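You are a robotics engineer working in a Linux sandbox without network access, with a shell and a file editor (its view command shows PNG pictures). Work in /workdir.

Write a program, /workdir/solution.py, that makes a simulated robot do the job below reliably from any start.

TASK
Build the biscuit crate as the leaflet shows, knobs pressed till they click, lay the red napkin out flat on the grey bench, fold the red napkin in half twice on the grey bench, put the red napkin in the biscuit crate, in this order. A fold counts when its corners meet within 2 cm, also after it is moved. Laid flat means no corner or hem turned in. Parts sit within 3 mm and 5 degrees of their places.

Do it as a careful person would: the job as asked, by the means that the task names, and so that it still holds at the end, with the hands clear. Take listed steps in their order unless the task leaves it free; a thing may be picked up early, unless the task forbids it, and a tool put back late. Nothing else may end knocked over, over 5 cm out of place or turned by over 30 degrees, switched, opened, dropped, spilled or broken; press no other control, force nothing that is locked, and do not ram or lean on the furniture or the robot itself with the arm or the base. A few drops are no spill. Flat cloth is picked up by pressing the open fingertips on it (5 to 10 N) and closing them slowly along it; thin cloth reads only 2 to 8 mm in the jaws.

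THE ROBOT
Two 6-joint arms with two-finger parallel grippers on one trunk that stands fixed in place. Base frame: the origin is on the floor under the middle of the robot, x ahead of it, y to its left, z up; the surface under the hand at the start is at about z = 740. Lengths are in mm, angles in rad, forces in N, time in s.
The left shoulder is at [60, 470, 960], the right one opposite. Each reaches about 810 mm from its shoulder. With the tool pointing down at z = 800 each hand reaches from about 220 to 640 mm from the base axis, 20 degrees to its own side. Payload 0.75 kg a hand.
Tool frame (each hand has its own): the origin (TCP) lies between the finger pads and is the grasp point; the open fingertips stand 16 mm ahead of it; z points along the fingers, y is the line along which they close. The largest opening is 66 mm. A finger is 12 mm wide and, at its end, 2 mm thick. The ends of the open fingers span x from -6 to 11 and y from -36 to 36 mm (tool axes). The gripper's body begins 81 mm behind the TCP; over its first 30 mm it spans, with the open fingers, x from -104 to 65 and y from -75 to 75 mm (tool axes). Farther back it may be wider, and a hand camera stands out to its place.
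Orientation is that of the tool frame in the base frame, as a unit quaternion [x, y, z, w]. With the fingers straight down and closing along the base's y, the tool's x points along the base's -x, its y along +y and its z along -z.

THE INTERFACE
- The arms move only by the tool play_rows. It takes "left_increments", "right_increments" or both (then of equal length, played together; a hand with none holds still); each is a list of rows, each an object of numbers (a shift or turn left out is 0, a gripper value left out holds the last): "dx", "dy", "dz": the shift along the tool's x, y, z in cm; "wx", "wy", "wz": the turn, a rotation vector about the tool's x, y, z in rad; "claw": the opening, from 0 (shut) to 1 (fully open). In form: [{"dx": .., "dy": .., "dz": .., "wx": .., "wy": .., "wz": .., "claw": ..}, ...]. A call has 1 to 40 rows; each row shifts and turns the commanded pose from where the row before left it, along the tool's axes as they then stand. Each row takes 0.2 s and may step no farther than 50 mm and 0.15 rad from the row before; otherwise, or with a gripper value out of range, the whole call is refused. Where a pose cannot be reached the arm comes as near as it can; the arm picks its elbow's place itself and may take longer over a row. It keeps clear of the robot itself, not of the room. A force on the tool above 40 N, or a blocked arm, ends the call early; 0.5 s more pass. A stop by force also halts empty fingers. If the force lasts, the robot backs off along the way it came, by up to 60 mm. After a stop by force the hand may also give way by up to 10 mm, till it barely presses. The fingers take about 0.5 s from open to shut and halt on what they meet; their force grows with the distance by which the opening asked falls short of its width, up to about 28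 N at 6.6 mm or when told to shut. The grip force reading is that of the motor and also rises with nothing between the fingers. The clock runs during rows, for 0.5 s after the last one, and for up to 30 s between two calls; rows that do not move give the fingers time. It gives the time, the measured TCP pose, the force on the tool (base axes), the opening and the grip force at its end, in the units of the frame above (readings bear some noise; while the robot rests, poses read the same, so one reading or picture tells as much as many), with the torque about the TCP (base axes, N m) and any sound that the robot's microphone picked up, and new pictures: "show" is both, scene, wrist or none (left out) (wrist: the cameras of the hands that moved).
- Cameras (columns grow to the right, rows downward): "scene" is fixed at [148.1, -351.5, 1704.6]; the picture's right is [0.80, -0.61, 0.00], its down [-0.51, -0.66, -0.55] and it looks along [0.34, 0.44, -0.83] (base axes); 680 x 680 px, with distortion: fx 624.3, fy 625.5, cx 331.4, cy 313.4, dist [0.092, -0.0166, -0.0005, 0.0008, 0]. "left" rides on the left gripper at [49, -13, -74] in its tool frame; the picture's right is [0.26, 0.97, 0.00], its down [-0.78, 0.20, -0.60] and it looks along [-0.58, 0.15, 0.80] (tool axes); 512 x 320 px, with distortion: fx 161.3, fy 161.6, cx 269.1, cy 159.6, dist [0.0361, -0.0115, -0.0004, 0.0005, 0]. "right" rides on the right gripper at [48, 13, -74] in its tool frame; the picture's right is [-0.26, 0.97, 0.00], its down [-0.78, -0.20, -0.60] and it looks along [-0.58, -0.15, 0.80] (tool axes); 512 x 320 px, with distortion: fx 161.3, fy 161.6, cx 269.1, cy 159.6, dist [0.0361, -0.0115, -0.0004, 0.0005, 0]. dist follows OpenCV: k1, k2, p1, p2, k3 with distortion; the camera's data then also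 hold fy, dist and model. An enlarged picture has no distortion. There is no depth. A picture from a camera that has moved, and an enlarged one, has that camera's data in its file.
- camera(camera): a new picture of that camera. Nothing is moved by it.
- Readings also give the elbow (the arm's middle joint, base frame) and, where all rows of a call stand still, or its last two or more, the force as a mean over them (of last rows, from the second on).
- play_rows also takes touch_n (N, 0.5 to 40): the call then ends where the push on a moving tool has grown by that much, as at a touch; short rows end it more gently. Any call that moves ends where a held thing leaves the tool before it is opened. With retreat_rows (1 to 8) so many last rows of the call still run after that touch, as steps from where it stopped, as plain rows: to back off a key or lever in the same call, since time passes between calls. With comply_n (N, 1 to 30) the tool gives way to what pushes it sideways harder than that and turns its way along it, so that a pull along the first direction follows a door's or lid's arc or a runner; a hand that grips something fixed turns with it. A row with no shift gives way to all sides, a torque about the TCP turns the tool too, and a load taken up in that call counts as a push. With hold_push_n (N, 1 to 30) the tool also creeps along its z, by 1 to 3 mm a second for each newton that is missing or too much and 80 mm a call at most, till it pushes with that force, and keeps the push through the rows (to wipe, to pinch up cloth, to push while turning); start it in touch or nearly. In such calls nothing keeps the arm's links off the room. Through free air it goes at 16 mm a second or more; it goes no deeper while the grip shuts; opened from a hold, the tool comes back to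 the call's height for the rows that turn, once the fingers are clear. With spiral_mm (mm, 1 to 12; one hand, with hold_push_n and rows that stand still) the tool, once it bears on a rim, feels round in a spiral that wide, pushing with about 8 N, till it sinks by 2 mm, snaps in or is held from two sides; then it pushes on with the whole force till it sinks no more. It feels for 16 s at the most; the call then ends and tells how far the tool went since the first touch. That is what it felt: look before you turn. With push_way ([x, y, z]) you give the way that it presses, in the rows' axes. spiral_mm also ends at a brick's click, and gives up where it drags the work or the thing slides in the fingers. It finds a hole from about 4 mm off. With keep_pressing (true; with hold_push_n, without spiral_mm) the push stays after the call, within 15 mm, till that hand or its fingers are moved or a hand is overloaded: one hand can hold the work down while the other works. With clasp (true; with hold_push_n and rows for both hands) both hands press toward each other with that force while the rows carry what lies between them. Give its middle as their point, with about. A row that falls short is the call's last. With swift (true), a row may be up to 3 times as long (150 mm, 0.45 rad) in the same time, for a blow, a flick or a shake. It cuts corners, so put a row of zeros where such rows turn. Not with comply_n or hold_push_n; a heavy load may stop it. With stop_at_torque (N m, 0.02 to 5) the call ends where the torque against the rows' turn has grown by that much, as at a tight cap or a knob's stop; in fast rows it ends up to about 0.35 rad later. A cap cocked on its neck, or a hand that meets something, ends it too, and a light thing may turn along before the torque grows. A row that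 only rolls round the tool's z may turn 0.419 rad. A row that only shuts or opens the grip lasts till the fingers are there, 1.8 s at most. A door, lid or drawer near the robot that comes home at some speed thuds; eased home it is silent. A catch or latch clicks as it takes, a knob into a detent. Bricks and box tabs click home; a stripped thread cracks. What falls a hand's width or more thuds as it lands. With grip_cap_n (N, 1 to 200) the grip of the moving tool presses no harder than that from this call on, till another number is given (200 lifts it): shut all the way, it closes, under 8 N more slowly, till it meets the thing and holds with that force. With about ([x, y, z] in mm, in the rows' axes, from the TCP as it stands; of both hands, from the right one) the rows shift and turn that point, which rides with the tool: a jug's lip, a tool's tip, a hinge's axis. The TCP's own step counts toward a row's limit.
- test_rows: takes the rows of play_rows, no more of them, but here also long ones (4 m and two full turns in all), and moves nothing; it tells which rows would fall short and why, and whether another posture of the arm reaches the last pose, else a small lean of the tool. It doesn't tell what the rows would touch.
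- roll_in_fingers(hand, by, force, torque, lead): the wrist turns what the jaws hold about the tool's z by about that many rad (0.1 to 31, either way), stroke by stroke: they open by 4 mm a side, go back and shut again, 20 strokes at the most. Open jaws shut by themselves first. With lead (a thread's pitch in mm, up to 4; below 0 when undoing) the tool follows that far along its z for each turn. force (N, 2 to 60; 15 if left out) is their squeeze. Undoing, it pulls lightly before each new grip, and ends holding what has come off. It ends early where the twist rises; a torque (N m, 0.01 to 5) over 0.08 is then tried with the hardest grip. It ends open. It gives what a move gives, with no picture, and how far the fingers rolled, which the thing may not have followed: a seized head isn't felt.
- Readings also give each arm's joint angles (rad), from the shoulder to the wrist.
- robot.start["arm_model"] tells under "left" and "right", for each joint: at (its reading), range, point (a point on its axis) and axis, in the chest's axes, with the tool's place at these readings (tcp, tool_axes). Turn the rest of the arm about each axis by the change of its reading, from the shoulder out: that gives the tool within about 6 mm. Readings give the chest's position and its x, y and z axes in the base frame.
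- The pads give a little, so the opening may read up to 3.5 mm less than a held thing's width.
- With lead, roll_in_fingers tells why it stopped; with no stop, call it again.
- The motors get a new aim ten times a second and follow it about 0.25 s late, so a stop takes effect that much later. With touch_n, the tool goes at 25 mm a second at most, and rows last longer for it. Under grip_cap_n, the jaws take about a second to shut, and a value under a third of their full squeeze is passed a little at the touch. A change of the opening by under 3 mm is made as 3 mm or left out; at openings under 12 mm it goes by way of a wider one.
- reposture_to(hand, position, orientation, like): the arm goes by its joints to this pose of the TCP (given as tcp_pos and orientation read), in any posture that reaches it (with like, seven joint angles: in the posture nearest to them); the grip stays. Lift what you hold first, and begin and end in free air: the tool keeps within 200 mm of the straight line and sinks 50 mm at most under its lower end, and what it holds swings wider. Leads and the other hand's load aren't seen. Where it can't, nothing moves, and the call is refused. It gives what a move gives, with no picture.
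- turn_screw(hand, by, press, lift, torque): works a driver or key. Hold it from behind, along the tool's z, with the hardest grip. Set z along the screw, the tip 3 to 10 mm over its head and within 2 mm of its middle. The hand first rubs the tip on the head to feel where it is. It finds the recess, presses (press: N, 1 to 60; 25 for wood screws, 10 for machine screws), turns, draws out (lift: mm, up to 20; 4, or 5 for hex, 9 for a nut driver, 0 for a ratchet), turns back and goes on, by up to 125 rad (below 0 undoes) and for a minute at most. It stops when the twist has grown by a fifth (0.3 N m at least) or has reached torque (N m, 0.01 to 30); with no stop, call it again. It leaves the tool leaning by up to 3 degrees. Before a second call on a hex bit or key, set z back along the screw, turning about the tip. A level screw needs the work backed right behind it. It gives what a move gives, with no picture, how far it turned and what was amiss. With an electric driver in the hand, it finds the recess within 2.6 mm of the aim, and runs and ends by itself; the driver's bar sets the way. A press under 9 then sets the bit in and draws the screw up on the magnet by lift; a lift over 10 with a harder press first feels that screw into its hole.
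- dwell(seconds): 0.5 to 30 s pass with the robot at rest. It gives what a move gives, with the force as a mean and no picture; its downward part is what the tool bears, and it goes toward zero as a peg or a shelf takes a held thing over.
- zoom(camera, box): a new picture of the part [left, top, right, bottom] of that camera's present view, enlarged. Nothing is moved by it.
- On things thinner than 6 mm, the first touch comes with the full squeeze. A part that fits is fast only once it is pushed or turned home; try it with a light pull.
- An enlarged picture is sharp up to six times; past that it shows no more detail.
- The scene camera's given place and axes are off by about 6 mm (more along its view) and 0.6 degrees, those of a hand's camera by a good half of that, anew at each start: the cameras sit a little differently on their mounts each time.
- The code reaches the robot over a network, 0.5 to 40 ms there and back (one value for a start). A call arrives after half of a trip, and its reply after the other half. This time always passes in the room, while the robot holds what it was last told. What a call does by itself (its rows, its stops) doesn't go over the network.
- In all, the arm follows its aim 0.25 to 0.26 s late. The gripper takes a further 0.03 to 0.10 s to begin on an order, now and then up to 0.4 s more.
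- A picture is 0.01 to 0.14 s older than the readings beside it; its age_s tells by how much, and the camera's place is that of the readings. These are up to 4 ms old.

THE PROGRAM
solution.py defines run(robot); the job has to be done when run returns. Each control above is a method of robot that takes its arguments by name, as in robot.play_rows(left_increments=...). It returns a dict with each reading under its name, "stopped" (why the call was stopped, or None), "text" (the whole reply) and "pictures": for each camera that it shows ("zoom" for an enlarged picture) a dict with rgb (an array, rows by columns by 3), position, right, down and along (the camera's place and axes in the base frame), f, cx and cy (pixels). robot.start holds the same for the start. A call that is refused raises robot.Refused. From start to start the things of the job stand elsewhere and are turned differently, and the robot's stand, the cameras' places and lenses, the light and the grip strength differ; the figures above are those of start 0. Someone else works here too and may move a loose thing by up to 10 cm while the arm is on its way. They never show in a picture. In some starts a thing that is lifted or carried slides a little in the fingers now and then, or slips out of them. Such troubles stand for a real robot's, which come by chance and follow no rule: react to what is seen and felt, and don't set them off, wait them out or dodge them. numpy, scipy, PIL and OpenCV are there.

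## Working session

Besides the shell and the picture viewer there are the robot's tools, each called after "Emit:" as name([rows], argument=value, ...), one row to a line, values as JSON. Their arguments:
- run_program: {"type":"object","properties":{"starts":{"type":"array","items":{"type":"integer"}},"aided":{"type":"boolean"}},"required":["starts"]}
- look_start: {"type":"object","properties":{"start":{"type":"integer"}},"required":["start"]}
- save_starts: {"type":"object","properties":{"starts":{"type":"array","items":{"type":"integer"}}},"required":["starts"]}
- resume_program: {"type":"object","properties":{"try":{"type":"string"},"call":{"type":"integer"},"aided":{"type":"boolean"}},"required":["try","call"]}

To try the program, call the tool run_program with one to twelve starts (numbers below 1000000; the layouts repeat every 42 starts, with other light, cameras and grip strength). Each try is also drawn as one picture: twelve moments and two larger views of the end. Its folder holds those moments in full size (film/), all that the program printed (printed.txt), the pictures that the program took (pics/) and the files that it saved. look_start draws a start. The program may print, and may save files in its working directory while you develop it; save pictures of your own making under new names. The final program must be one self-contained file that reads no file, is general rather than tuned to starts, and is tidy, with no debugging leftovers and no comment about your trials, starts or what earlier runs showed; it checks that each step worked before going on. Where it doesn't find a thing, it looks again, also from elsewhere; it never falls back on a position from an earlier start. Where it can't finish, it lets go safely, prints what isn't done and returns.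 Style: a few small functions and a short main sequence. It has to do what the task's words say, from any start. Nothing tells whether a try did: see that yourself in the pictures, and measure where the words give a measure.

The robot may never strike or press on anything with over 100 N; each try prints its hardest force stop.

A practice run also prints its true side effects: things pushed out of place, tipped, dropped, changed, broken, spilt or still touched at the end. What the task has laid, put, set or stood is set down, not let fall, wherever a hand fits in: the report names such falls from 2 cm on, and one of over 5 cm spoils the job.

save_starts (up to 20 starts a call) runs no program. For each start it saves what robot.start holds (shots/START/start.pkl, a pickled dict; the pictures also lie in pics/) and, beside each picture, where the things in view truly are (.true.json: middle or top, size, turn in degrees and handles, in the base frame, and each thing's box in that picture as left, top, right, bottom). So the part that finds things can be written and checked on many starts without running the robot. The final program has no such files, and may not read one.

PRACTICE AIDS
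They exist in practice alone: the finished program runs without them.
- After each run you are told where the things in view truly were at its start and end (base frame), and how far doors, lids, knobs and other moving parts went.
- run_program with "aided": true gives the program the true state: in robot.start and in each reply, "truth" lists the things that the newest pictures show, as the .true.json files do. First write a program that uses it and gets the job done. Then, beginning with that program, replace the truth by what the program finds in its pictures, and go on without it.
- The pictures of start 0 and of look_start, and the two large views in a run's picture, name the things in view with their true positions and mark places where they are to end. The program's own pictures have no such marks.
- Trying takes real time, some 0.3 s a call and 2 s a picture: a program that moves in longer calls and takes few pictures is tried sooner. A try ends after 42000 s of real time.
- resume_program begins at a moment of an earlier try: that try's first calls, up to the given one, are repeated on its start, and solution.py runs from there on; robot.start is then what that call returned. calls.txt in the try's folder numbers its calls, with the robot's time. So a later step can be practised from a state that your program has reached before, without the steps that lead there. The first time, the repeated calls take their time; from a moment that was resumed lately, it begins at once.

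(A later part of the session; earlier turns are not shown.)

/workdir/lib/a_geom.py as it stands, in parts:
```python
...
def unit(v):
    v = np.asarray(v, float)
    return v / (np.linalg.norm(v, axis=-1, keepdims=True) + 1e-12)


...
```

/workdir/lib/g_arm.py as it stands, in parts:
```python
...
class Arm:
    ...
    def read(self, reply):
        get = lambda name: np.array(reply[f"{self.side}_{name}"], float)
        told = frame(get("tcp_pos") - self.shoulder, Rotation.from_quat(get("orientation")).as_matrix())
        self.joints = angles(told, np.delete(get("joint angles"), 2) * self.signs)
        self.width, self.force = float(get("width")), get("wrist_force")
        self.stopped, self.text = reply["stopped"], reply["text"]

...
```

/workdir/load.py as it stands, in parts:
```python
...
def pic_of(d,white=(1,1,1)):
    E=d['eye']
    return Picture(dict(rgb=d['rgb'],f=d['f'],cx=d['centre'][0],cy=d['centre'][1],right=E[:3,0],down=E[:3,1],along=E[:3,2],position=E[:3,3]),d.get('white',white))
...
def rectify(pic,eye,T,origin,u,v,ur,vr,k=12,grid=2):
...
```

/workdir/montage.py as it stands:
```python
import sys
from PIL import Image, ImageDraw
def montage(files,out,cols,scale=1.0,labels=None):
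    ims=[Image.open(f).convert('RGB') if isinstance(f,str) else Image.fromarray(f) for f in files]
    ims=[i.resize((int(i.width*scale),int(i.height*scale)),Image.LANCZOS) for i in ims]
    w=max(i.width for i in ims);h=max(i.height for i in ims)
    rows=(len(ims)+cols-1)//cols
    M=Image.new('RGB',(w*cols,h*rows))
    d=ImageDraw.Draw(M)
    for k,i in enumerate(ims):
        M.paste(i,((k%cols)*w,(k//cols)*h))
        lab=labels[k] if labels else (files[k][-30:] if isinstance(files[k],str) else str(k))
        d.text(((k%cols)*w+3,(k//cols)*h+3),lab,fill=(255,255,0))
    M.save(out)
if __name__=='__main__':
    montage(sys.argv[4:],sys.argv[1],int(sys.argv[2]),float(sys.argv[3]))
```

Emit:
run_program(starts=[3,29,27], aided=true)

```text
start 3: the program ran to its end; ended at 144 s after 188 calls; force stops 0; side effects: none; picture: runs/014_start3/film.png
truly, at the start (base frame, mm): crate base middle [493.0, 64.0, 779.0], turned -78.0 degrees; green fir side middle [475.0, 405.0, 773.0], turned 0.0 degrees; red star side middle [475.0, 370.0, 773.0], turned 0.0 degrees; cream arched side middle [475.0, 335.0, 784.0], turned 0.0 degrees; green fir side middle [475.0, 300.0, 773.0], turned 0.0 degrees; handle rail middle [475.0, 486.0, 781.0], turned 0.0 degrees; handle rail middle [475.0, 443.0, 781.0], turned 0.0 degrees; red corner knob middle [303.0, 489.0, 759.0], turned -78.0 degrees; red corner knob middle [277.0, 421.0, 752.0], turned 149.0 degrees; red corner knob middle [320.0, 347.0, 759.0], turned -102.0 degrees; red corner knob middle [268.0, 248.0, 750.0], turned -119.0 degrees; red napkin middle [428.0, -245.0, 756.0], its own corners [[388.0, -284.0, 741.0], [329.0, -239.0, 754.0], [415.0, -145.0, 741.0], [532.0, -329.0,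 741.0]], 35% lying open; grey bench top [645.0, 30.0, 740.0], turned 90.0 degrees; biscuit crate top [493.0, 64.0, 749.0], turned -78.0 degrees; crate parts board middle [450.0, 390.0, 750.0], turned -90.0 degrees
truly, at the end (base frame, mm): crate base middle [413.0, 89.0, 779.0], turned -88.0 degrees; green fir side middle [475.0, 405.0, 773.0], turned 0.0 degrees; red star side middle [475.0, 370.0, 773.0], turned 0.0 degrees; cream arched side middle [475.0, 335.0, 784.0], turned 0.0 degrees; green fir side middle [475.0, 300.0, 773.0], turned 0.0 degrees; handle rail middle [408.0, 204.0, 822.0], turned 2.0 degrees; handle rail middle [418.0, -26.0, 822.0], turned -178.0 degrees; red corner knob middle [303.0, 489.0, 759.0], turned -78.0 degrees; red corner knob middle [277.0, 421.0, 752.0], turned 150.0 degrees; red corner knob middle [320.0, 347.0, 759.0], turned -102.0 degrees; red corner knob middle [268.0, 248.0, 750.0], turned -119.0 degrees; red napkin middle [428.0, -245.0, 756.0], its own corners [[388.0, -284.0, 741.0], [329.0, -239.0, 754.0], [415.0, -145.0, 741.0], [532.0, -329.0, 741.0]], 35% lying open; grey bench top [645.0, 30.0, 740.0], turned 90.0 degrees; biscuit crate top [413.0, 89.0, 749.0], turned -88.0 degrees; crate parts board middle [450.0, 390.0, 750.0], turned -90.0 degrees; biscuit crate leaflet middle [806.0, 117.0, 873.0], turned -82.0 degrees

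start 29: the program ran to its end; ended at 141 s after 188 calls; force stops 0; side effects: none; picture: runs/014_start29/film.png
truly, at the start (base frame, mm): crate base middle [446.0, 82.0, 779.0], turned -92.0 degrees; green fir side middle [475.0, 405.0, 773.0], turned 0.0 degrees; red star side middle [475.0, 370.0, 773.0], turned 0.0 degrees; cream arched side middle [475.0, 335.0, 784.0], turned 0.0 degrees; green fir side middle [475.0, 300.0, 773.0], turned 0.0 degrees; handle rail middle [475.0, 486.0, 781.0], turned 0.0 degrees; handle rail middle [475.0, 443.0, 781.0], turned 0.0 degrees; red corner knob middle [310.0, 470.0, 762.0], turned -90.0 degrees; red corner knob middle [418.0, 258.0, 751.0], turned -155.0 degrees; red corner knob middle [324.0, 391.0, 759.0], turned 116.0 degrees; red corner knob middle [310.0, 310.0, 762.0], turned -90.0 degrees; red napkin middle [433.0, -210.0, 756.0], its own corners [[394.0, -251.0, 741.0], [335.0, -190.0, 742.0], [381.0, -106.0, 741.0], [548.0, -275.0, 741.0]], 33% lying open; grey bench top [645.0, 30.0, 740.0], turned 90.0 degrees; biscuit crate top [446.0, 82.0, 749.0], turned -92.0 degrees; crate parts board middle [450.0, 390.0, 750.0], turned -90.0 degrees
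truly, at the end (base frame, mm): crate base middle [420.0, 88.0, 779.0], turned -91.0 degrees; green fir side middle [475.0, 405.0, 773.0], turned 0.0 degrees; red star side middle [475.0, 370.0, 773.0], turned 0.0 degrees; cream arched side middle [475.0, 335.0, 784.0], turned 0.0 degrees; green fir side middle [475.0, 300.0, 773.0], turned 0.0 degrees; handle rail middle [423.0, 203.0, 822.0], turned -1.0 degrees; handle rail middle [418.0, -28.0, 822.0], turned 179.0 degrees; red corner knob middle [310.0, 470.0, 762.0], turned -90.0 degrees; red corner knob middle [418.0, 258.0, 751.0], turned -155.0 degrees; red corner knob middle [324.0, 391.0, 759.0], turned 116.0 degrees; red corner knob middle [310.0, 310.0, 762.0], turned -90.0 degrees; red napkin middle [433.0, -210.0, 756.0], its own corners [[394.0, -251.0, 741.0], [335.0, -190.0, 742.0], [381.0, -106.0, 741.0], [548.0, -275.0, 741.0]], 33% lying open; grey bench top [645.0, 30.0, 740.0], turned 90.0 degrees; biscuit crate top [420.0, 88.0, 749.0], turned -91.0 degrees; crate parts board middle [450.0, 390.0, 750.0], turned -90.0 degrees; biscuit crate leaflet middle [821.0, 41.0, 873.0], turned -94.0 degrees

start 27: the program ran to its end; ended at 151 s after 188 calls; force stops 0; side effects: none; picture: runs/014_start27/film.png
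truly, at the start (base frame, mm): crate base middle [496.0, 105.0, 779.0], turned -106.0 degrees; green fir side middle [478.0, 413.0, 773.0], turned 3.0 degrees; red star side middle [479.0, 378.0, 773.0], turned 3.0 degrees; cream arched side middle [481.0, 343.0, 784.0], turned 3.0 degrees; green fir side middle [482.0, 308.0, 773.0], turned 3.0 degrees; handle rail middle [474.0, 494.0, 781.0], turned 3.0 degrees; handle rail middle [476.0, 451.0, 781.0], turned 3.0 degrees; red corner knob middle [269.0, 515.0, 750.0], turned -31.0 degrees; red corner knob middle [312.0, 418.0, 762.0], turned -87.0 degrees; red corner knob middle [315.0, 364.0, 762.0], turned -87.0 degrees; red corner knob middle [340.0, 330.0, 759.0], turned 40.0 degrees; red napkin middle [429.0, -221.0, 754.0], its own corners [[393.0, -251.0, 741.0], [334.0, -197.0, 741.0], [431.0, -51.0, 741.0], [556.0, -288.0, 743.0]], 38% lying open; grey bench top [645.0, 30.0, 740.0], turned 90.0 degrees; biscuit crate top [496.0, 105.0, 749.0], turned -106.0 degrees; crate parts board middle [453.0, 397.0, 750.0], turned -87.0 degrees
truly, at the end (base frame, mm): crate base middle [405.0, 83.0, 779.0], turned -91.0 degrees; green fir side middle [478.0, 413.0, 773.0], turned 3.0 degrees; red star side middle [479.0, 378.0, 773.0], turned 3.0 degrees; cream arched side middle [481.0, 343.0, 784.0], turned 3.0 degrees; green fir side middle [482.0, 308.0, 773.0], turned 3.0 degrees; handle rail middle [408.0, 198.0, 822.0], turned -1.0 degrees; handle rail middle [404.0, -32.0, 822.0], turned 179.0 degrees; red corner knob middle [269.0, 515.0, 750.0], turned -31.0 degrees; red corner knob middle [312.0, 418.0, 762.0], turned -87.0 degrees; red corner knob middle [315.0, 364.0, 762.0], turned -87.0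 degrees; red corner knob middle [340.0, 330.0, 759.0], turned 40.0 degrees; red napkin middle [429.0, -221.0, 754.0], its own corners [[393.0, -251.0, 741.0], [334.0, -197.0, 741.0], [431.0, -51.0, 741.0], [556.0, -288.0, 743.0]], 38% lying open; grey bench top [645.0, 30.0, 740.0], turned 90.0 degrees; biscuit crate top [405.0, 83.0, 749.0], turned -91.0 degrees; crate parts board middle [453.0, 397.0, 750.0], turned -87.0 degrees; biscuit crate leaflet middle [814.0, 54.0, 873.0], turned -94.0 degrees
```

```bash
cd /workdir; for s in 3 29 27; do grep -v " cal " runs/014_start$s/log.txt | grep -v -e above -e " at " -e " out " -e lifted | cut -c1-170; done
cat > t11.py <<'EOF'
exec(open('/workdir/load.py').read())
o=pickle.load(open('runs/014_start3/out.pkl','rb'))
ims=[]
for T,w,v in o['hand'][:4]:
    d=T[:3,:3].T@unit(v[0]['eye'][:3,3]-T[:3,3]); print(w,d)
    u=Y if abs(d[0])>abs(d[1]) else X
    ims.append(rectify(pic_of(v[0]),v[0]['eye'],T,(0,0,0),u,-Z,(-120,120),(-25,220),2.0,10))
for T,w,v in o['hand'][:4]:
    d=T[:3,:3].T@unit(v[0]['eye'][:3,3]-T[:3,3])
    u=Y if abs(d[0])>abs(d[1]) else X
    ims.append(rectify(pic_of(v[1]),v[1]['eye'],T,(0,0,0) if u is Y else (0,np.sign(d[1])*33,0),u,-Z,(-48,48),(-25,70),5,5))
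montage([(255*(i/255.)**.6).astype(np.uint8) for i in ims],'tmp/m1.png',4,1)
EOF
python3 t11.py
```

```text
   4 #5 survey 0.94 0.70 [0.9, 0.99, 0.99, 0.97, 0.95, 0.86, 0.82, 0.0] [-1.7 -0.7 -0.5 -0.  -0.2  0.1]
  27 #54 errors [ 1.5  0.1  0.2 -2.7 -2.1 -1.3] [-9.5 -2.3  0.5 -3.1 -5.4  2.2]
  41 #83 errors [ 1.1  0.2 -0.3 -3.6 -0.6  1.6] [-3.   2.9 -2.4 -2.5 -0.5 -3.3]
  81 #127 post l p [358.3 152.2 785.8] err [-0.1 -1.3  0.8] [-0.1 -0.2 -0.2] F [ 1.6 -1.8 10.2] w 21.80
  86 #128 dragged l p [292.9 195.5 786.1] err [ 3.7 -0.3  1.1] [-0.6 -0.3  1.5] F [ 9.2 -6.3 -5.8] w 22.30
  91 #132 base 0.90 [17.  13.8  0.  -0.  -0.   5.7]
  92 #133 plan 4.25 (0, 180, 30)
  99 #137 shut l p [474.9 440.2 794.1] err [-0.4 -0.6 -0.9] [-0.2 -0.2 -0.2] F [ 5.  -0.6  6.2] w 10.70
  99 #137 hold [-0.4 -0.6 34.1]
 106 #141 hover l p [420.  -25.6 861.3] err [-0.8  0.5 -5.4] [0.2 0.4 0.1] F [ 2.2 -4.9  2.8] w 10.70
 106 #145 obs railR 0.53 0.59 part [ 3.1 -0.2 -4.  -1.  -1.2 -0.3] base [-0.4 -0.   0. ]
 106 #145 hold [ 2.   0.5 38.3] rel [-2.4 -0.  26.1 -2.4 -0.8 23.2] [ 0.8  0.7 -0.2]
 108 #146 low l p [417.3 -26.3 860.4] err [-0.7  0.4 -0.5] [-0.2 -0.  -0. ] F [-8.4 16.1  0.1] w 10.70
 110 #147 in? l p [418.  -26.9 850.7] err [-0.1 -0.2  1.8] [-0.2 -0.   0. ] F [-0.4  3.5  4.7] w 10.90
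 110 #151 obs railRin 0.68 0.59 part [-0.   0.  -0.1 -1.6  1.3  0.1] base [ 0.2 -0.3 -0. ]
 110 #151 rel [ 0.3 -0.3 10.9  0.2  0.1 16.5] [ 1.7 -1.4  0.1]
 116 #152 wiggled l p [414.8 -26.1 838.4] err [ -3.2   0.6 -10.5] [ 0.4  0.6 -0.4] F [-1.5  2.3 -1.4] w 10.90
 116 #156 obs railRwig 0.58 0.55 part [ 1.4 -0.1 -0.1 -1.2 -1.  -0.3] base [-1.3  0.7 -0.4]
 116 #156 rel [ 0.2  0.2  2.2  0.2 -1.   0.6] [ 0.8  0.4 -0.3]
 118 #157 down l p [416.  -28.1 835.7] err [-0.1 -1.8  2.8] [ 0.  -0.5 -0.3] F [ 3.3 -9.8  9.7] w 10.80
 121 #163 obs railRdone 0.87 0.68 part [ 0.6 -0.3 -0.4 -0.1 -0.1 -0.1] base [-0.4 -0.3  0.1]
 121 #163 rel [-0.8  0.6 -0.3 -0.8 -0.4 -0.5] [ 0.1  0.  -0.2]
 121 #163 plan 0.14 (0, 0, 0)
 129 #167 shut l p [476.4 485.5 795.6] err [1.1 1.9 0.6] [ 0.1 -0.2  0.4] F [-3.3  0.6  6.2] w 9.20
 129 #167 hold [ 1.1  1.9 35.6]
 135 #171 hover l p [409.6 203.3 868. ] err [ 0.3 -0.5 -0.2] [ 0.  -0.2  0.2] F [ 2.7 -1.   4.1] w 9.20
 135 #175 obs railL 0.55 0.81 part [-2.7  0.1 -2.6  0.4 -0.5  0.2] base [ 0.7 -0.8 -0.2]
 135 #175 hold [ 3.9 -0.1 38.1] rel [-3.4 -0.8 29.7 -3.5  1.7 32.8] [ 0.4 -0.8  0.6]
 137 #176 low l p [413.5 202.9 861.3] err [ 0.2 -0.2  0.5] [ 0.1 -0.1  0. ] F [-8.2  5.7  0.8] w 9.20
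 139 #177 in? l p [412.7 202.9 849.2] err [-0.5 -0.1  0.4] [-0.3  0.1 -0.2] F [ 1.2 -1.9  3.2] w 9.20
 139 #181 obs railLin 0.57 0.85 part [-0.   0.3  0.2  0.6 -0.1  0.2] base [-0.1 -0.1  0. ]
 139 #181 rel [-0.5  0.1 12.7 -0.5 -0.  12.6] [ 0.3  0.  -0. ]
 141 #182 down l p [413.5 202.8 836.4] err [ 0.3 -0.2  3.7] [-0.4  0.1 -0.3] F [-3.5  2.3 11. ] w 9.20
 144 #188 obs railLdone 0.74 0.85 part [ 0.1  0.1  0.2  0.2 -0.2 -0. ] base [-0.   0.3 -0. ]
 144 #188 rel [ 0.  -0.2 -0.2  0.  -0.2  0.5] [ 0.2 -0.2 -0. ]
   4 #5 survey 0.57 0.67 [0.8, 0.95, 0.98, 0.94, 0.92, 0.85, 0.82, 0.0] [-12.4 -11.4   4.5   0.1  -1.    0.5]
  26 #54 errors [ 0.5  0.  -0.1  0.1  0.8  0.6] [-16.6 -12.   -1.5   0.2  -2.5   0.1]
  40 #83 errors [ 0.2 -0.1  0.2  0.7 -0.7 -0.9] [-12.5 -11.6  -1.6   7.1   2.   -4.9]
  80 #127 post l p [319.2 191.2 785.1] err [ 0.5 -0.2  0.1] [ 0.1 -0.3 -0.2] F [ 1.7 -2.1  8.5] w 21.60
  82 #128 dragged l p [291.3 195.6 785.3] err [ 2.2 -0.3  0.3] [-0.  -0.1  1.3] F [ 8.4 -7.  -7.5] w 21.80
  87 #132 base 0.80 [ 6.7  4.4  0.  -0.   0.   2.2]
  89 #133 plan 3.66 (0, 180, 30)
  96 #137 shut l p [455.4 431.9 793.2] err [-0.9 -0.7 -1.8] [-0.3 -0.2  0. ] F [4.4 0.1 6.2] w 10.60
  96 #137 hold [-0.9 -0.7 33.2]
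 102 #141 hover l p [402.  -33.5 852.6] err [ -2.    2.2 -13.2] [1.2 0.7 0.1] F [  5.7 -13.8   4.7] w 10.60
 102 #145 obs railR 0.78 0.62 part [ 0.1  0.1 -2.8 -0.  -0.8 -0. ] base [ 0.3 -0.1  0. ]
 102 #145 hold [-1.1 -0.  35.8] rel [ 2.6 -3.3 18.3  2.6 -2.7 17.8] [-1.2  0.1  0.1]
 104 #146 low l p [403.4 -34.6 852.6] err [-1.1  1.2 -5.8] [ 0.6  0.4 -0.1] F [-3.5  3.6 -0.8] w 10.60
 106 #147 in? l p [404.6 -36.4 851.1] err [ 0.1 -0.7  4.6] [-0.5  0.2  0.2] F [ 1.1 -2.3  4.4] w 10.60
 106 #151 obs railRin 0.79 0.60 part [ 0.1  0.2 -0.4  0.1  0.  -0.1] base [-0.2 -0.1  0. ]
 106 #151 rel [-0.2  0.7 15.7 -0.2  1.  16.8] [ 0.4 -0.3  0.1]
 113 #152 wiggled l p [404.4 -35.5 842.8] err [-0.1  0.2 -3.6] [ 0.3  0.2 -0.1] F [ 3.3 -7.3  0.9] w 10.60
 113 #156 obs railRwig 0.75 0.60 part [ 0.2 -0.  -0.5 -0.3 -0.  -0. ] base [-0.1 -0.   0.1]
 113 #156 rel [-0.   0.   7.5 -0.  -0.8  8.3] [-0.  -0.2 -0.2]
 115 #157 down l p [405.  -36.2 834.7] err [ 0.6 -0.4  4.3] [-0.2 -0.1 -0.1] F [-4.2  8.6  4.5] w 10.60
 118 #163 obs railRdone 0.94 0.67 part [ 0.3 -0.2 -0.3 -0.1 -0.1 -0.1] base [-0.6 -0.1  0.1]
 118 #163 rel [-0.7  0.5 -0.1 -0.7 -0.3 -0.5] [ 0.1  0.1 -0.2]
 118 #163 plan 0.13 (0, 0, 0)
 126 #167 shut l p [458.1 477.2 796.1] err [2.2 1.8 1.1] [ 0.  -0.3  0.5] F [3.7 1.1 7.4] w 9.20
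 126 #167 hold [ 2.2  1.8 36.1]
 132 #171 hover l p [407.3 193.9 868.1] err [-0.2 -0.1 -0.6] [ 0.1 -0.2 -0.2] F [ 1.7 -1.3  4.5] w 9.20
 132 #175 obs railL 0.77 0.82 part [ 0.4 -0.  -2.   0.7 -0.4  0.1] base [ 0.1 -0.1 -0.2]
 132 #175 hold [ 2.3  0.6 37.9] rel [-0.2 -0.2 30.3 -0.2  0.3 32.5] [ 0.8 -0.5  0.1]
 134 #176 low l p [408.  194.9 860.8] err [0.  0.3 0.3] [-0.1  0.1  0.1] F [ 1.  -0.2  3.3] w 9.20
 136 #177 in? l p [408.4 194.5 849.5] err [ 0.4 -0.1  1. ] [-0.1  0.1  0. ] F [ 1.8 -0.6  4.1] w 9.20
 136 #181 obs railLin 0.78 0.86 part [ 0.4  0.2 -0.3  0.3 -0.2  0.1] base [ 0.3 -0.3  0. ]
 136 #181 rel [ 0.5  0.2 12.5  0.5  0.5 12.9] [ 0.2 -0.1  0.1]
 138 #182 down l p [408.6 194.3 836.6] err [0.4 0.1 4.1] [-0.1  0.2  0.1] F [-0.6  0.4 12.8] w 9.20
 141 #188 obs railLdone 0.85 0.85 part [ 0.7  0.1  0.1  0.1 -0.   0.1] base [ 0.1  0.  -0. ]
 141 #188 rel [ 0.6 -0.1  0.1  0.6  0.2  0.2] [ 0.1 -0.   0.1]
   4 #5 survey 0.59 0.23 [0.84, 0.99, 0.35, 0.98, 0.97, 0.45, 0.72, 0.0] [-2.6 -2.2  5.8  0.1 -0.  -0. ]
  28 #54 errors [ 0.   0.  -0.1  0.8 -0.8 -2.2] [-5.3 -5.3 -0.9  8.7 -0.7 -4.1]
  43 #83 errors [ 0.5  0.3 -0.3 -0.7  1.6  2.3] [ 8.6 -4.6 -1.5 -1.8  3.2 -3.2]
  84 #127 post l p [417.2 244.8 785.5] err [0.5 0.1 0.5] [-0.  -0.1 -0.3] F [-3.8  2.3  3.1] w 21.60
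  89 #128 dragged l p [292.3 196.7 784.9] err [ 3.1  0.8 -0.1] [-0.1 -0.1  1.1] F [ 8.7 -6.7 -7.4] w 21.80
  94 #132 base 0.77 [ 8.6  5.1 -0.  -0.  -0.   2.4]
  96 #133 plan 3.73 (0, 180, 30)
 103 #137 shut l p [475.1 446.9 794.5] err [ 1.2 -1.1 -0.5] [-0.3 -0.2 -0.1] F [6.8 0.1 5.1] w 10.80
 103 #137 hold [ 1.1 -1.2 34.5]
 110 #141 hover l p [402.9 -32.7 852.8] err [ -1.5   2.2 -14.3] [1.3 0.6 0. ] F [  5.1 -10.9   0.9] w 10.80
 110 #145 obs railR 0.76 0.69 part [ 0.9 -0.2 -1.5 -0.7 -0.7  0. ] base [ 0.4  0.3 -0. ]
 110 #145 hold [ 2.1 -0.  36.1] rel [ 1.3 -2.5 18.2  1.3 -2.3 18.1] [-0.6  0.   0.1]
 112 #146 low l p [402.2 -33.9 855.1] err [-1.5  0.7 -3.6] [ 0.5  0.3 -0.1] F [-4.   7.6 -2.2] w 10.80
 114 #147 in? l p [402.9 -37.  852.5] err [-0.7 -2.4  5.8] [-0.7 -0.  -0.1] F [ 2.9 -9.4  7.3] w 10.80
 114 #151 obs railRin 0.77 0.66 part [-0.2 -0.1 -0.1  0.1 -0.1  0. ] base [ 0.4 -0.1 -0. ]
 114 #151 rel [ 1.3  3.1 18.1  1.3  2.7 17.5] [ 0.6  0.1 -0.1]
 121 #152 wiggled l p [403.  -35.4 844.5] err [-0.6 -0.9 -2.2] [-0.2  0.2 -0. ] F [  5.2 -10.3   2.3] w 10.80
 121 #156 obs railRwig 0.73 0.60 part [-0.1  0.2  0.4  0.8 -0.5 -0.2] base [-0.5 -0.4 -0.1]
 121 #156 rel [ 0.6  0.5 10.8  0.6  0.2  9.7] [-0.6  0.3 -0.1]
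 123 #157 down l p [404.2 -36.4 834.6] err [ 0.8 -1.4  3.9] [-0.3  0.   0.1] F [ 1.9 -2.3  3. ] w 10.80
 127 #163 obs railRdone 0.92 0.71 part [ 0.1 -0.1 -0.2 -0.1 -0.1 -0.1] base [-0.4 -0.   0.1]
 127 #163 rel [-0.3  0.3 -0.  -0.3 -0.2 -0.3] [ 0.1  0.1 -0.1]
 127 #163 plan 0.13 (0, 0, 0)
 134 #167 shut l p [472.4 491.1 795.3] err [0.7 0.2 0.3] [-0.3 -0.3  0. ] F [3.5 0.  6.8] w 9.00
 134 #167 hold [ 0.8  0.2 35.3]
 140 #171 hover l p [408.4 194.5 867.9] err [-0.2 -0.3  0. ] [-0.1 -0.1  0. ] F [ 3.2 -1.3  4.3] w 8.80
 140 #175 obs railL 0.61 0.80 part [ 1.4 -0.3 -1.9 -0.2 -0.3  0. ] base [-0.   0.3 -0.1]
 140 #175 hold [-0.1  0.2 37. ] rel [ 1.  -1.3 31.3  1.  -0.6 32.9] [-0.3 -0.4  0.2]
 143 #176 low l p [408.3 194.7 860. ] err [ 0.4 -0.6  0.3] [ 0.   0.  -0.1] F [ 2.5 -2.2  4.7] w 8.80
 145 #177 in? l p [407.5 195.1 847.6] err [-0.5 -0.3 -0. ] [ 0.1  0.  -0.2] F [ 1.2 -0.6  4.1] w 8.80
 145 #181 obs railLin 0.61 0.88 part [ 0.5 -0.1 -0.3  0.  -0.   0. ] base [ 0.1 -0.3 -0. ]
 145 #181 rel [-0.1  0.4 11.6 -0.1 -0.3 11.7] [ 0.1 -0.  -0.2]
 147 #182 down l p [407.9 194.9 835.1] err [-0.1 -0.1  3.5] [-0.  -0.2 -0.1] F [ 2.8 -1.4 11.4] w 8.80
 151 #188 obs railLdone 0.75 0.84 part [ 0.4 -0.1 -0.   0.1 -0.  -0.1] base [ 0.1 -0.   0. ]
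 151 #188 rel [ 0.4  0.2 -0.1  0.4 -0.4  0.1] [ 0.1 -0.  -0.2]
66.0 [ 0.96 -0.   -0.29]
0.0 [ 0.96 -0.   -0.29]
66.0 [-0.   -0.96 -0.3 ]
66.0 [-0.    0.95 -0.3 ]
```

View /workdir/tmp/m1.png

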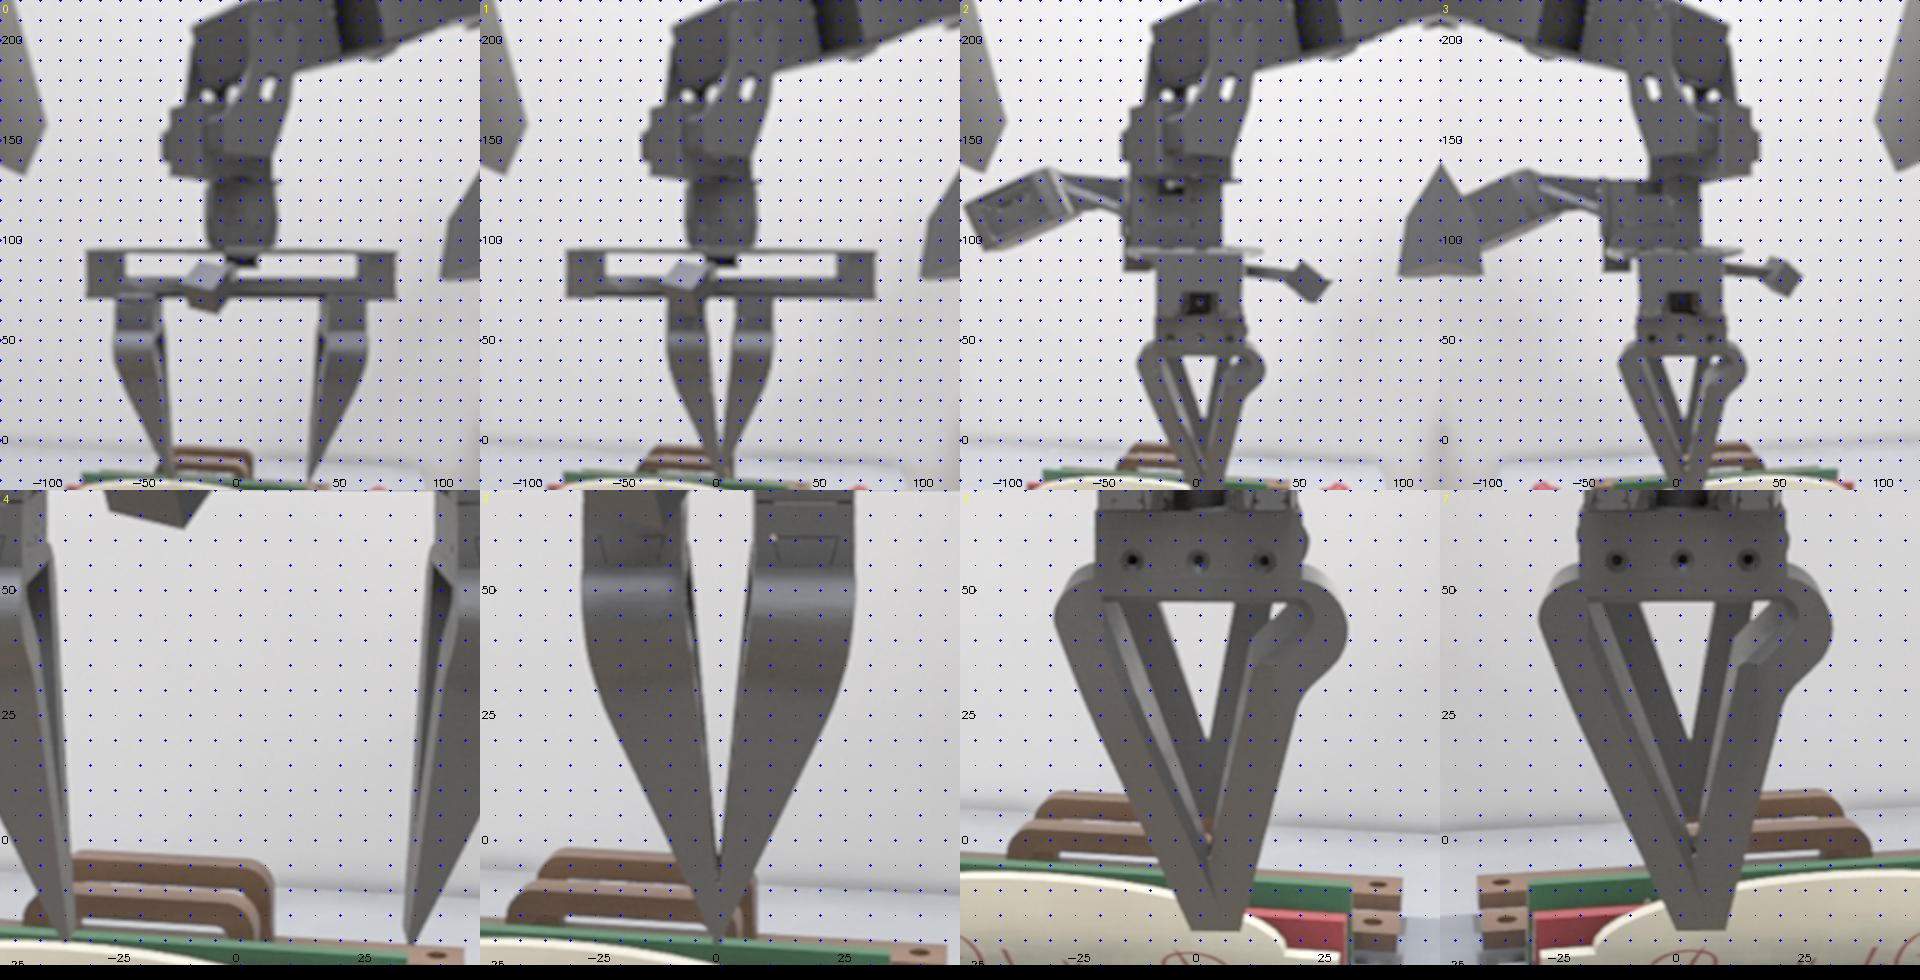

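```bash
cd /workdir && ls lib exp && wc -l lib/*.py && cat lib/a_geom.py lib/c_eye.py lib/d_shape.py
```

```text
exp:
e1.py
e2.py
e3.py
e4.py
e5.py
e6.py
e7.py
e8.py

lib:
a_geom.py
base0.py
c_eye.py
d_shape.py
dev.py
e_fit.py
f_parts.py
g_arm.py
h_cell.py
i_find.py
   80 lib/a_geom.py
   38 lib/base0.py
   82 lib/c_eye.py
   65 lib/d_shape.py
   42 lib/dev.py
  178 lib/e_fit.py
   32 lib/f_parts.py
  172 lib/g_arm.py
   69 lib/h_cell.py
   26 lib/i_find.py
  784 total
import itertools

import cv2
import numpy as np
from scipy import ndimage
from scipy.linalg import block_diag
from scipy.optimize import least_squares
from scipy.spatial import ConvexHull
from scipy.spatial.transform import Rotation

BENCH = 740.0          # height of the bench top
TIP = 16.0             # the fingertips stand this far ahead of the TCP
OPENING = 66.0
X, Y, Z = np.eye(3)


class Failed(Exception):
    """A step did not work."""


# ---------------------------------------------------------------- geometry

def unit(v):
    v = np.asarray(v, float)
    return v / (np.linalg.norm(v, axis=-1, keepdims=True) + 1e-12)


def rotation(vector):
    return cv2.Rodrigues(np.asarray(vector, float))[0]


def turn(axis, degrees):
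    return rotation(unit(axis) * np.radians(degrees))


def frame(p=(0, 0, 0), R=None):
    T = np.eye(4)
    T[:3, 3] = p
    if R is not None:
        T[:3, :3] = R
    return T


def inv(T):
    return frame(-T[:3, :3].T @ T[:3, 3], T[:3, :3].T)


def apply(T, points):
    return np.asarray(points, float) @ T[:3, :3].T + T[:3, 3]


def shifted(T, by):
    return frame(T[:3, 3] + by, T[:3, :3])


def nudged(T, step):
    """T shifted by step[:3] and turned about its own origin by step[3:], both in base axes."""
    return frame(T[:3, 3] + step[:3], rotation(step[3:]) @ T[:3, :3])


def gap(A, B):
    """The step with which nudged() takes A to B."""
    return np.r_[B[:3, 3] - A[:3, 3], Rotation.from_matrix(B[:3, :3] @ A[:3, :3].T).as_rotvec()]


def heading(v):
    return float(np.degrees(np.arctan2(v[1], v[0])))


def wrap(degrees, period=360.0):
    return (degrees + period / 2) % period - period / 2


def level(degrees):
    return turn(Z, degrees)[:, 0]


def pointing_down(yaw=0.0, lean=0.0, toward=0.0):
    """Tool axes with the fingers down, turned by yaw, then leaning so that they point toward a heading."""
    return turn(np.cross(level(toward), Z), lean) @ turn(Z, yaw) @ np.diag([-1.0, 1.0, -1.0])


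# ---------------------------------------------------------------- cameras

def ramp(values, low, high):
    return np.clip((values - low) / (high - low), 0, 1)


class Picture:
    """A picture and the pose of its camera (eye: x to the right, y down, z along the view)."""

    def __init__(self, data, white=(1.0, 1.0, 1.0)):
        self.rgb = np.asarray(data["rgb"])
        self.f, self.centre = float(data["f"]), np.array([data["cx"], data["cy"]], float)
        axes = np.column_stack([data["right"], data["down"], data["along"]])
        self.eye = frame(data["position"], Rotation.from_matrix(axes).as_matrix())
        self.size = np.array(self.rgb.shape[1::-1])
        self.smooth = cv2.GaussianBlur(self.rgb.astype(np.float32), (0, 0), 0.8)
        logs = np.log(self.smooth / np.float32(white) + 4)
        self.redness, self.warmth = logs[..., 0] - logs[..., 1], logs[..., 0] - logs[..., 2]
        self.known = {}

    def likeness(self, colour):
        """For each pixel, from 0 to 1, how much it looks like a part of this colour."""
        if colour not in self.known:
            red, warm, light = self.redness, self.warmth, self.smooth.max(2)
            self.known[colour] = {
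                "red": lambda: ramp(red, 0.35, 0.6) * ramp(warm - red, 0.35, 0.2),
                "green": lambda: ramp(-red, 0.12, 0.3),
                "wood": lambda: ramp(warm, 0.12, 0.28) * ramp(red, 0.45, 0.33) * ramp(red, -0.05, 0.0),
                "cream": lambda: ramp(warm, 0.04, 0.12) * ramp(warm, 0.5, 0.32) * ramp(red, 0.17, 0.09) * ramp(red, -0.1, -0.04),
                "brown": lambda: ramp(red, 0.17, 0.28) * ramp(red, 0.75, 0.6) * ramp(warm - red, 0.03, 0.1),
                "robot": lambda: ramp(light, 70, 45) * ramp(np.abs(warm) + np.abs(red), 0.3, 0.15),
            }[colour]().astype(np.float32)
        return self.known[colour]

    def project(self, points, eye):
        local = apply(inv(eye), points)
        return self.centre + self.f * local[..., :2] / np.maximum(local[..., 2:], 1.0)

    def rays(self, pixels, eye):
        flat = (np.asarray(pixels, float) - self.centre) / self.f
        return unit(np.concatenate([flat, np.ones_like(flat[..., :1])], -1)) @ eye[:3, :3].T

    def on_level(self, pixels, eye, height):
        """Where the rays through the pixels meet a level plane."""
        rays = self.rays(pixels, eye)
        return eye[:3, 3] + rays * ((height - eye[2, 3]) / np.minimum(rays[..., 2:], -1e-3))

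    def bench_colour(self):
        """The colour cast, taken from the grey bench."""
        grid = np.mgrid[:self.size[0]:4, :self.size[1]:4].reshape(2, -1).T
        spots, at = self.on_level(grid, self.eye, BENCH), (grid[:, 1], grid[:, 0])
        grey = (np.abs(self.redness[at]) < 0.15) & (np.abs(self.warmth[at] - 0.05) < 0.25) & (self.smooth[at].min(1) > 75)
        on_bench = grey & np.all(np.abs(spots[:, :2] - [620, 50]) < [330, 520], axis=1)
        colours = self.smooth[at][on_bench if on_bench.sum() > 100 else grey]
        return np.median(colours / colours[:, 1:2], axis=0)


class Camera:
    """One of the three cameras; it takes enlarged pictures, which have no distortion."""

    def __init__(self, robot, name):
        data = robot.start["pictures"][name]
        self.robot, self.name, self.dist = robot, name, data.get("dist", [0, 0])
        self.first = Picture(data)
        self.white = self.first.bench_colour()

    def shoot(self, box=None):
        box = (0, 0, *self.first.size) if box is None else box
        return Picture(self.robot.zoom(camera=self.name, box=[int(v) for v in box])["pictures"]["zoom"], self.white)

    def box_round(self, points, eye, margin=0.15):
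        """The box in the camera's view, of the view's own shape, that holds the points."""
        local, size = apply(inv(eye), points), self.first.size
        flat = local[:, :2] / np.maximum(local[:, 2:], 1.0)
        r2 = np.minimum((flat ** 2).sum(1, keepdims=True), 4)
        pixels = self.first.centre + self.first.f * flat * (1 + self.dist[0] * r2 + self.dist[1] * r2 ** 2)
        pixels = np.clip(pixels, 0, size)
        half = np.clip((np.ptp(pixels, axis=0) / size).max() * (1 + 2 * margin), 1 / 6.5, 1) * size / 2
        middle = np.clip((pixels.min(0) + pixels.max(0)) / 2, half, size - half)
        return np.r_[middle - half, middle + half].round()


# ---------------------------------------------------------------- shapes

def block(xs, ys, zs):
    return np.array([[x, y, z] for x in xs for y in ys for z in zs], float)


def lathe(profile, at=(0, 0), sides=32):
    a = np.arange(sides) * 2 * np.pi / sides
    return np.array([[at[0] + r * np.cos(t), at[1] + r * np.sin(t), z] for r, z in profile for t in a])


def slab(outline, ys):
    return np.array([[x, y, z] for x, z in outline for y in ys], float)


class Shape:
    """A rigid thing of one colour, made of convex solids, with sample points on its edges."""

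    def __init__(self, colour, solids, holes=(), spacing=1.5):
        self.colour, self.corners = colour, np.vstack(solids)
        hulls = [ConvexHull(s) for s in solids]
        self.solids = [h.equations[np.unique(h.equations.round(4), axis=0, return_index=True)[1]] for h in hulls]
        self.vertices = [h.points[h.vertices] for h in hulls]
        self.balls = [(s.mean(0), np.linalg.norm(s - s.mean(0), axis=1).max()) for s in solids]
        samples = np.vstack([self.edge_samples(h, spacing) for h in hulls])
        points, faces = samples[:, :3], samples[:, 6:].reshape(-1, 2, 3)
        bare = (self.distance(points + 0.2 * faces[:, 0]) > 0.02) & (self.distance(points + 0.2 * faces[:, 1]) > 0.02)
        samples = np.vstack([samples[bare]] + [self.rim_samples(*hole) for hole in holes])
        self.points, self.along, self.faces = samples[:, :3], samples[:, 3:6], samples[:, 6:].reshape(-1, 2, 3)
        self.rim = np.arange(len(samples)) >= bare.sum()
        self.sharp = (self.faces[:, 0] * self.faces[:, 1]).sum(1) < 0.75

    @staticmethod
    def edge_samples(hull, spacing):
        rows = []
        for i, (corners, neighbours) in enumerate(zip(hull.simplices, hull.neighbors)):
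            for k, j in enumerate(neighbours):
                n, m = hull.equations[i, :3], hull.equations[j, :3]
                if j > i and n @ m < 0.9999:
                    a, b = hull.points[np.delete(corners, k)]
                    count = max(1, int(np.linalg.norm(b - a) / spacing))
                    rows += [np.r_[a + (b - a) * (s + 0.5) / count, unit(b - a), n, m] for s in range(count)]
        return np.array(rows)

    @staticmethod
    def rim_samples(centre, radius):
        return np.array([np.r_[centre + radius * level(a), level(a + 90), Z, Z] for a in range(0, 360, 15)])

    def distance(self, points):
        """About how far each point lies outside the shape."""
        return np.min([(points @ p[:, :3].T + p[:, 3]).max(1) for p in self.solids], axis=0)

    def crossed(self, starts, ways, shrink=0.12):
        """Which of the segments from starts to starts + ways pass through the shape."""
        hit = np.zeros(len(starts), bool)
        lengths = (ways ** 2).sum(1)
        for planes, (centre, radius) in zip(self.solids, self.balls):
            nearest = np.clip(((centre - starts) * ways).sum(1) / lengths, 0, 1)
            i = np.flatnonzero(~hit & (((starts + nearest[:, None] * ways - centre) ** 2).sum(1) < radius ** 2))
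            rate = ways[i] @ planes[:, :3].T + 1e-9
            t = -(starts[i] @ planes[:, :3].T + planes[:, 3] + shrink) / rate
            hit[i] = np.where(rate < 0, t, 0).max(1, initial=0) < np.where(rate > 0, t, 1).min(1, initial=1)
        return hit
```

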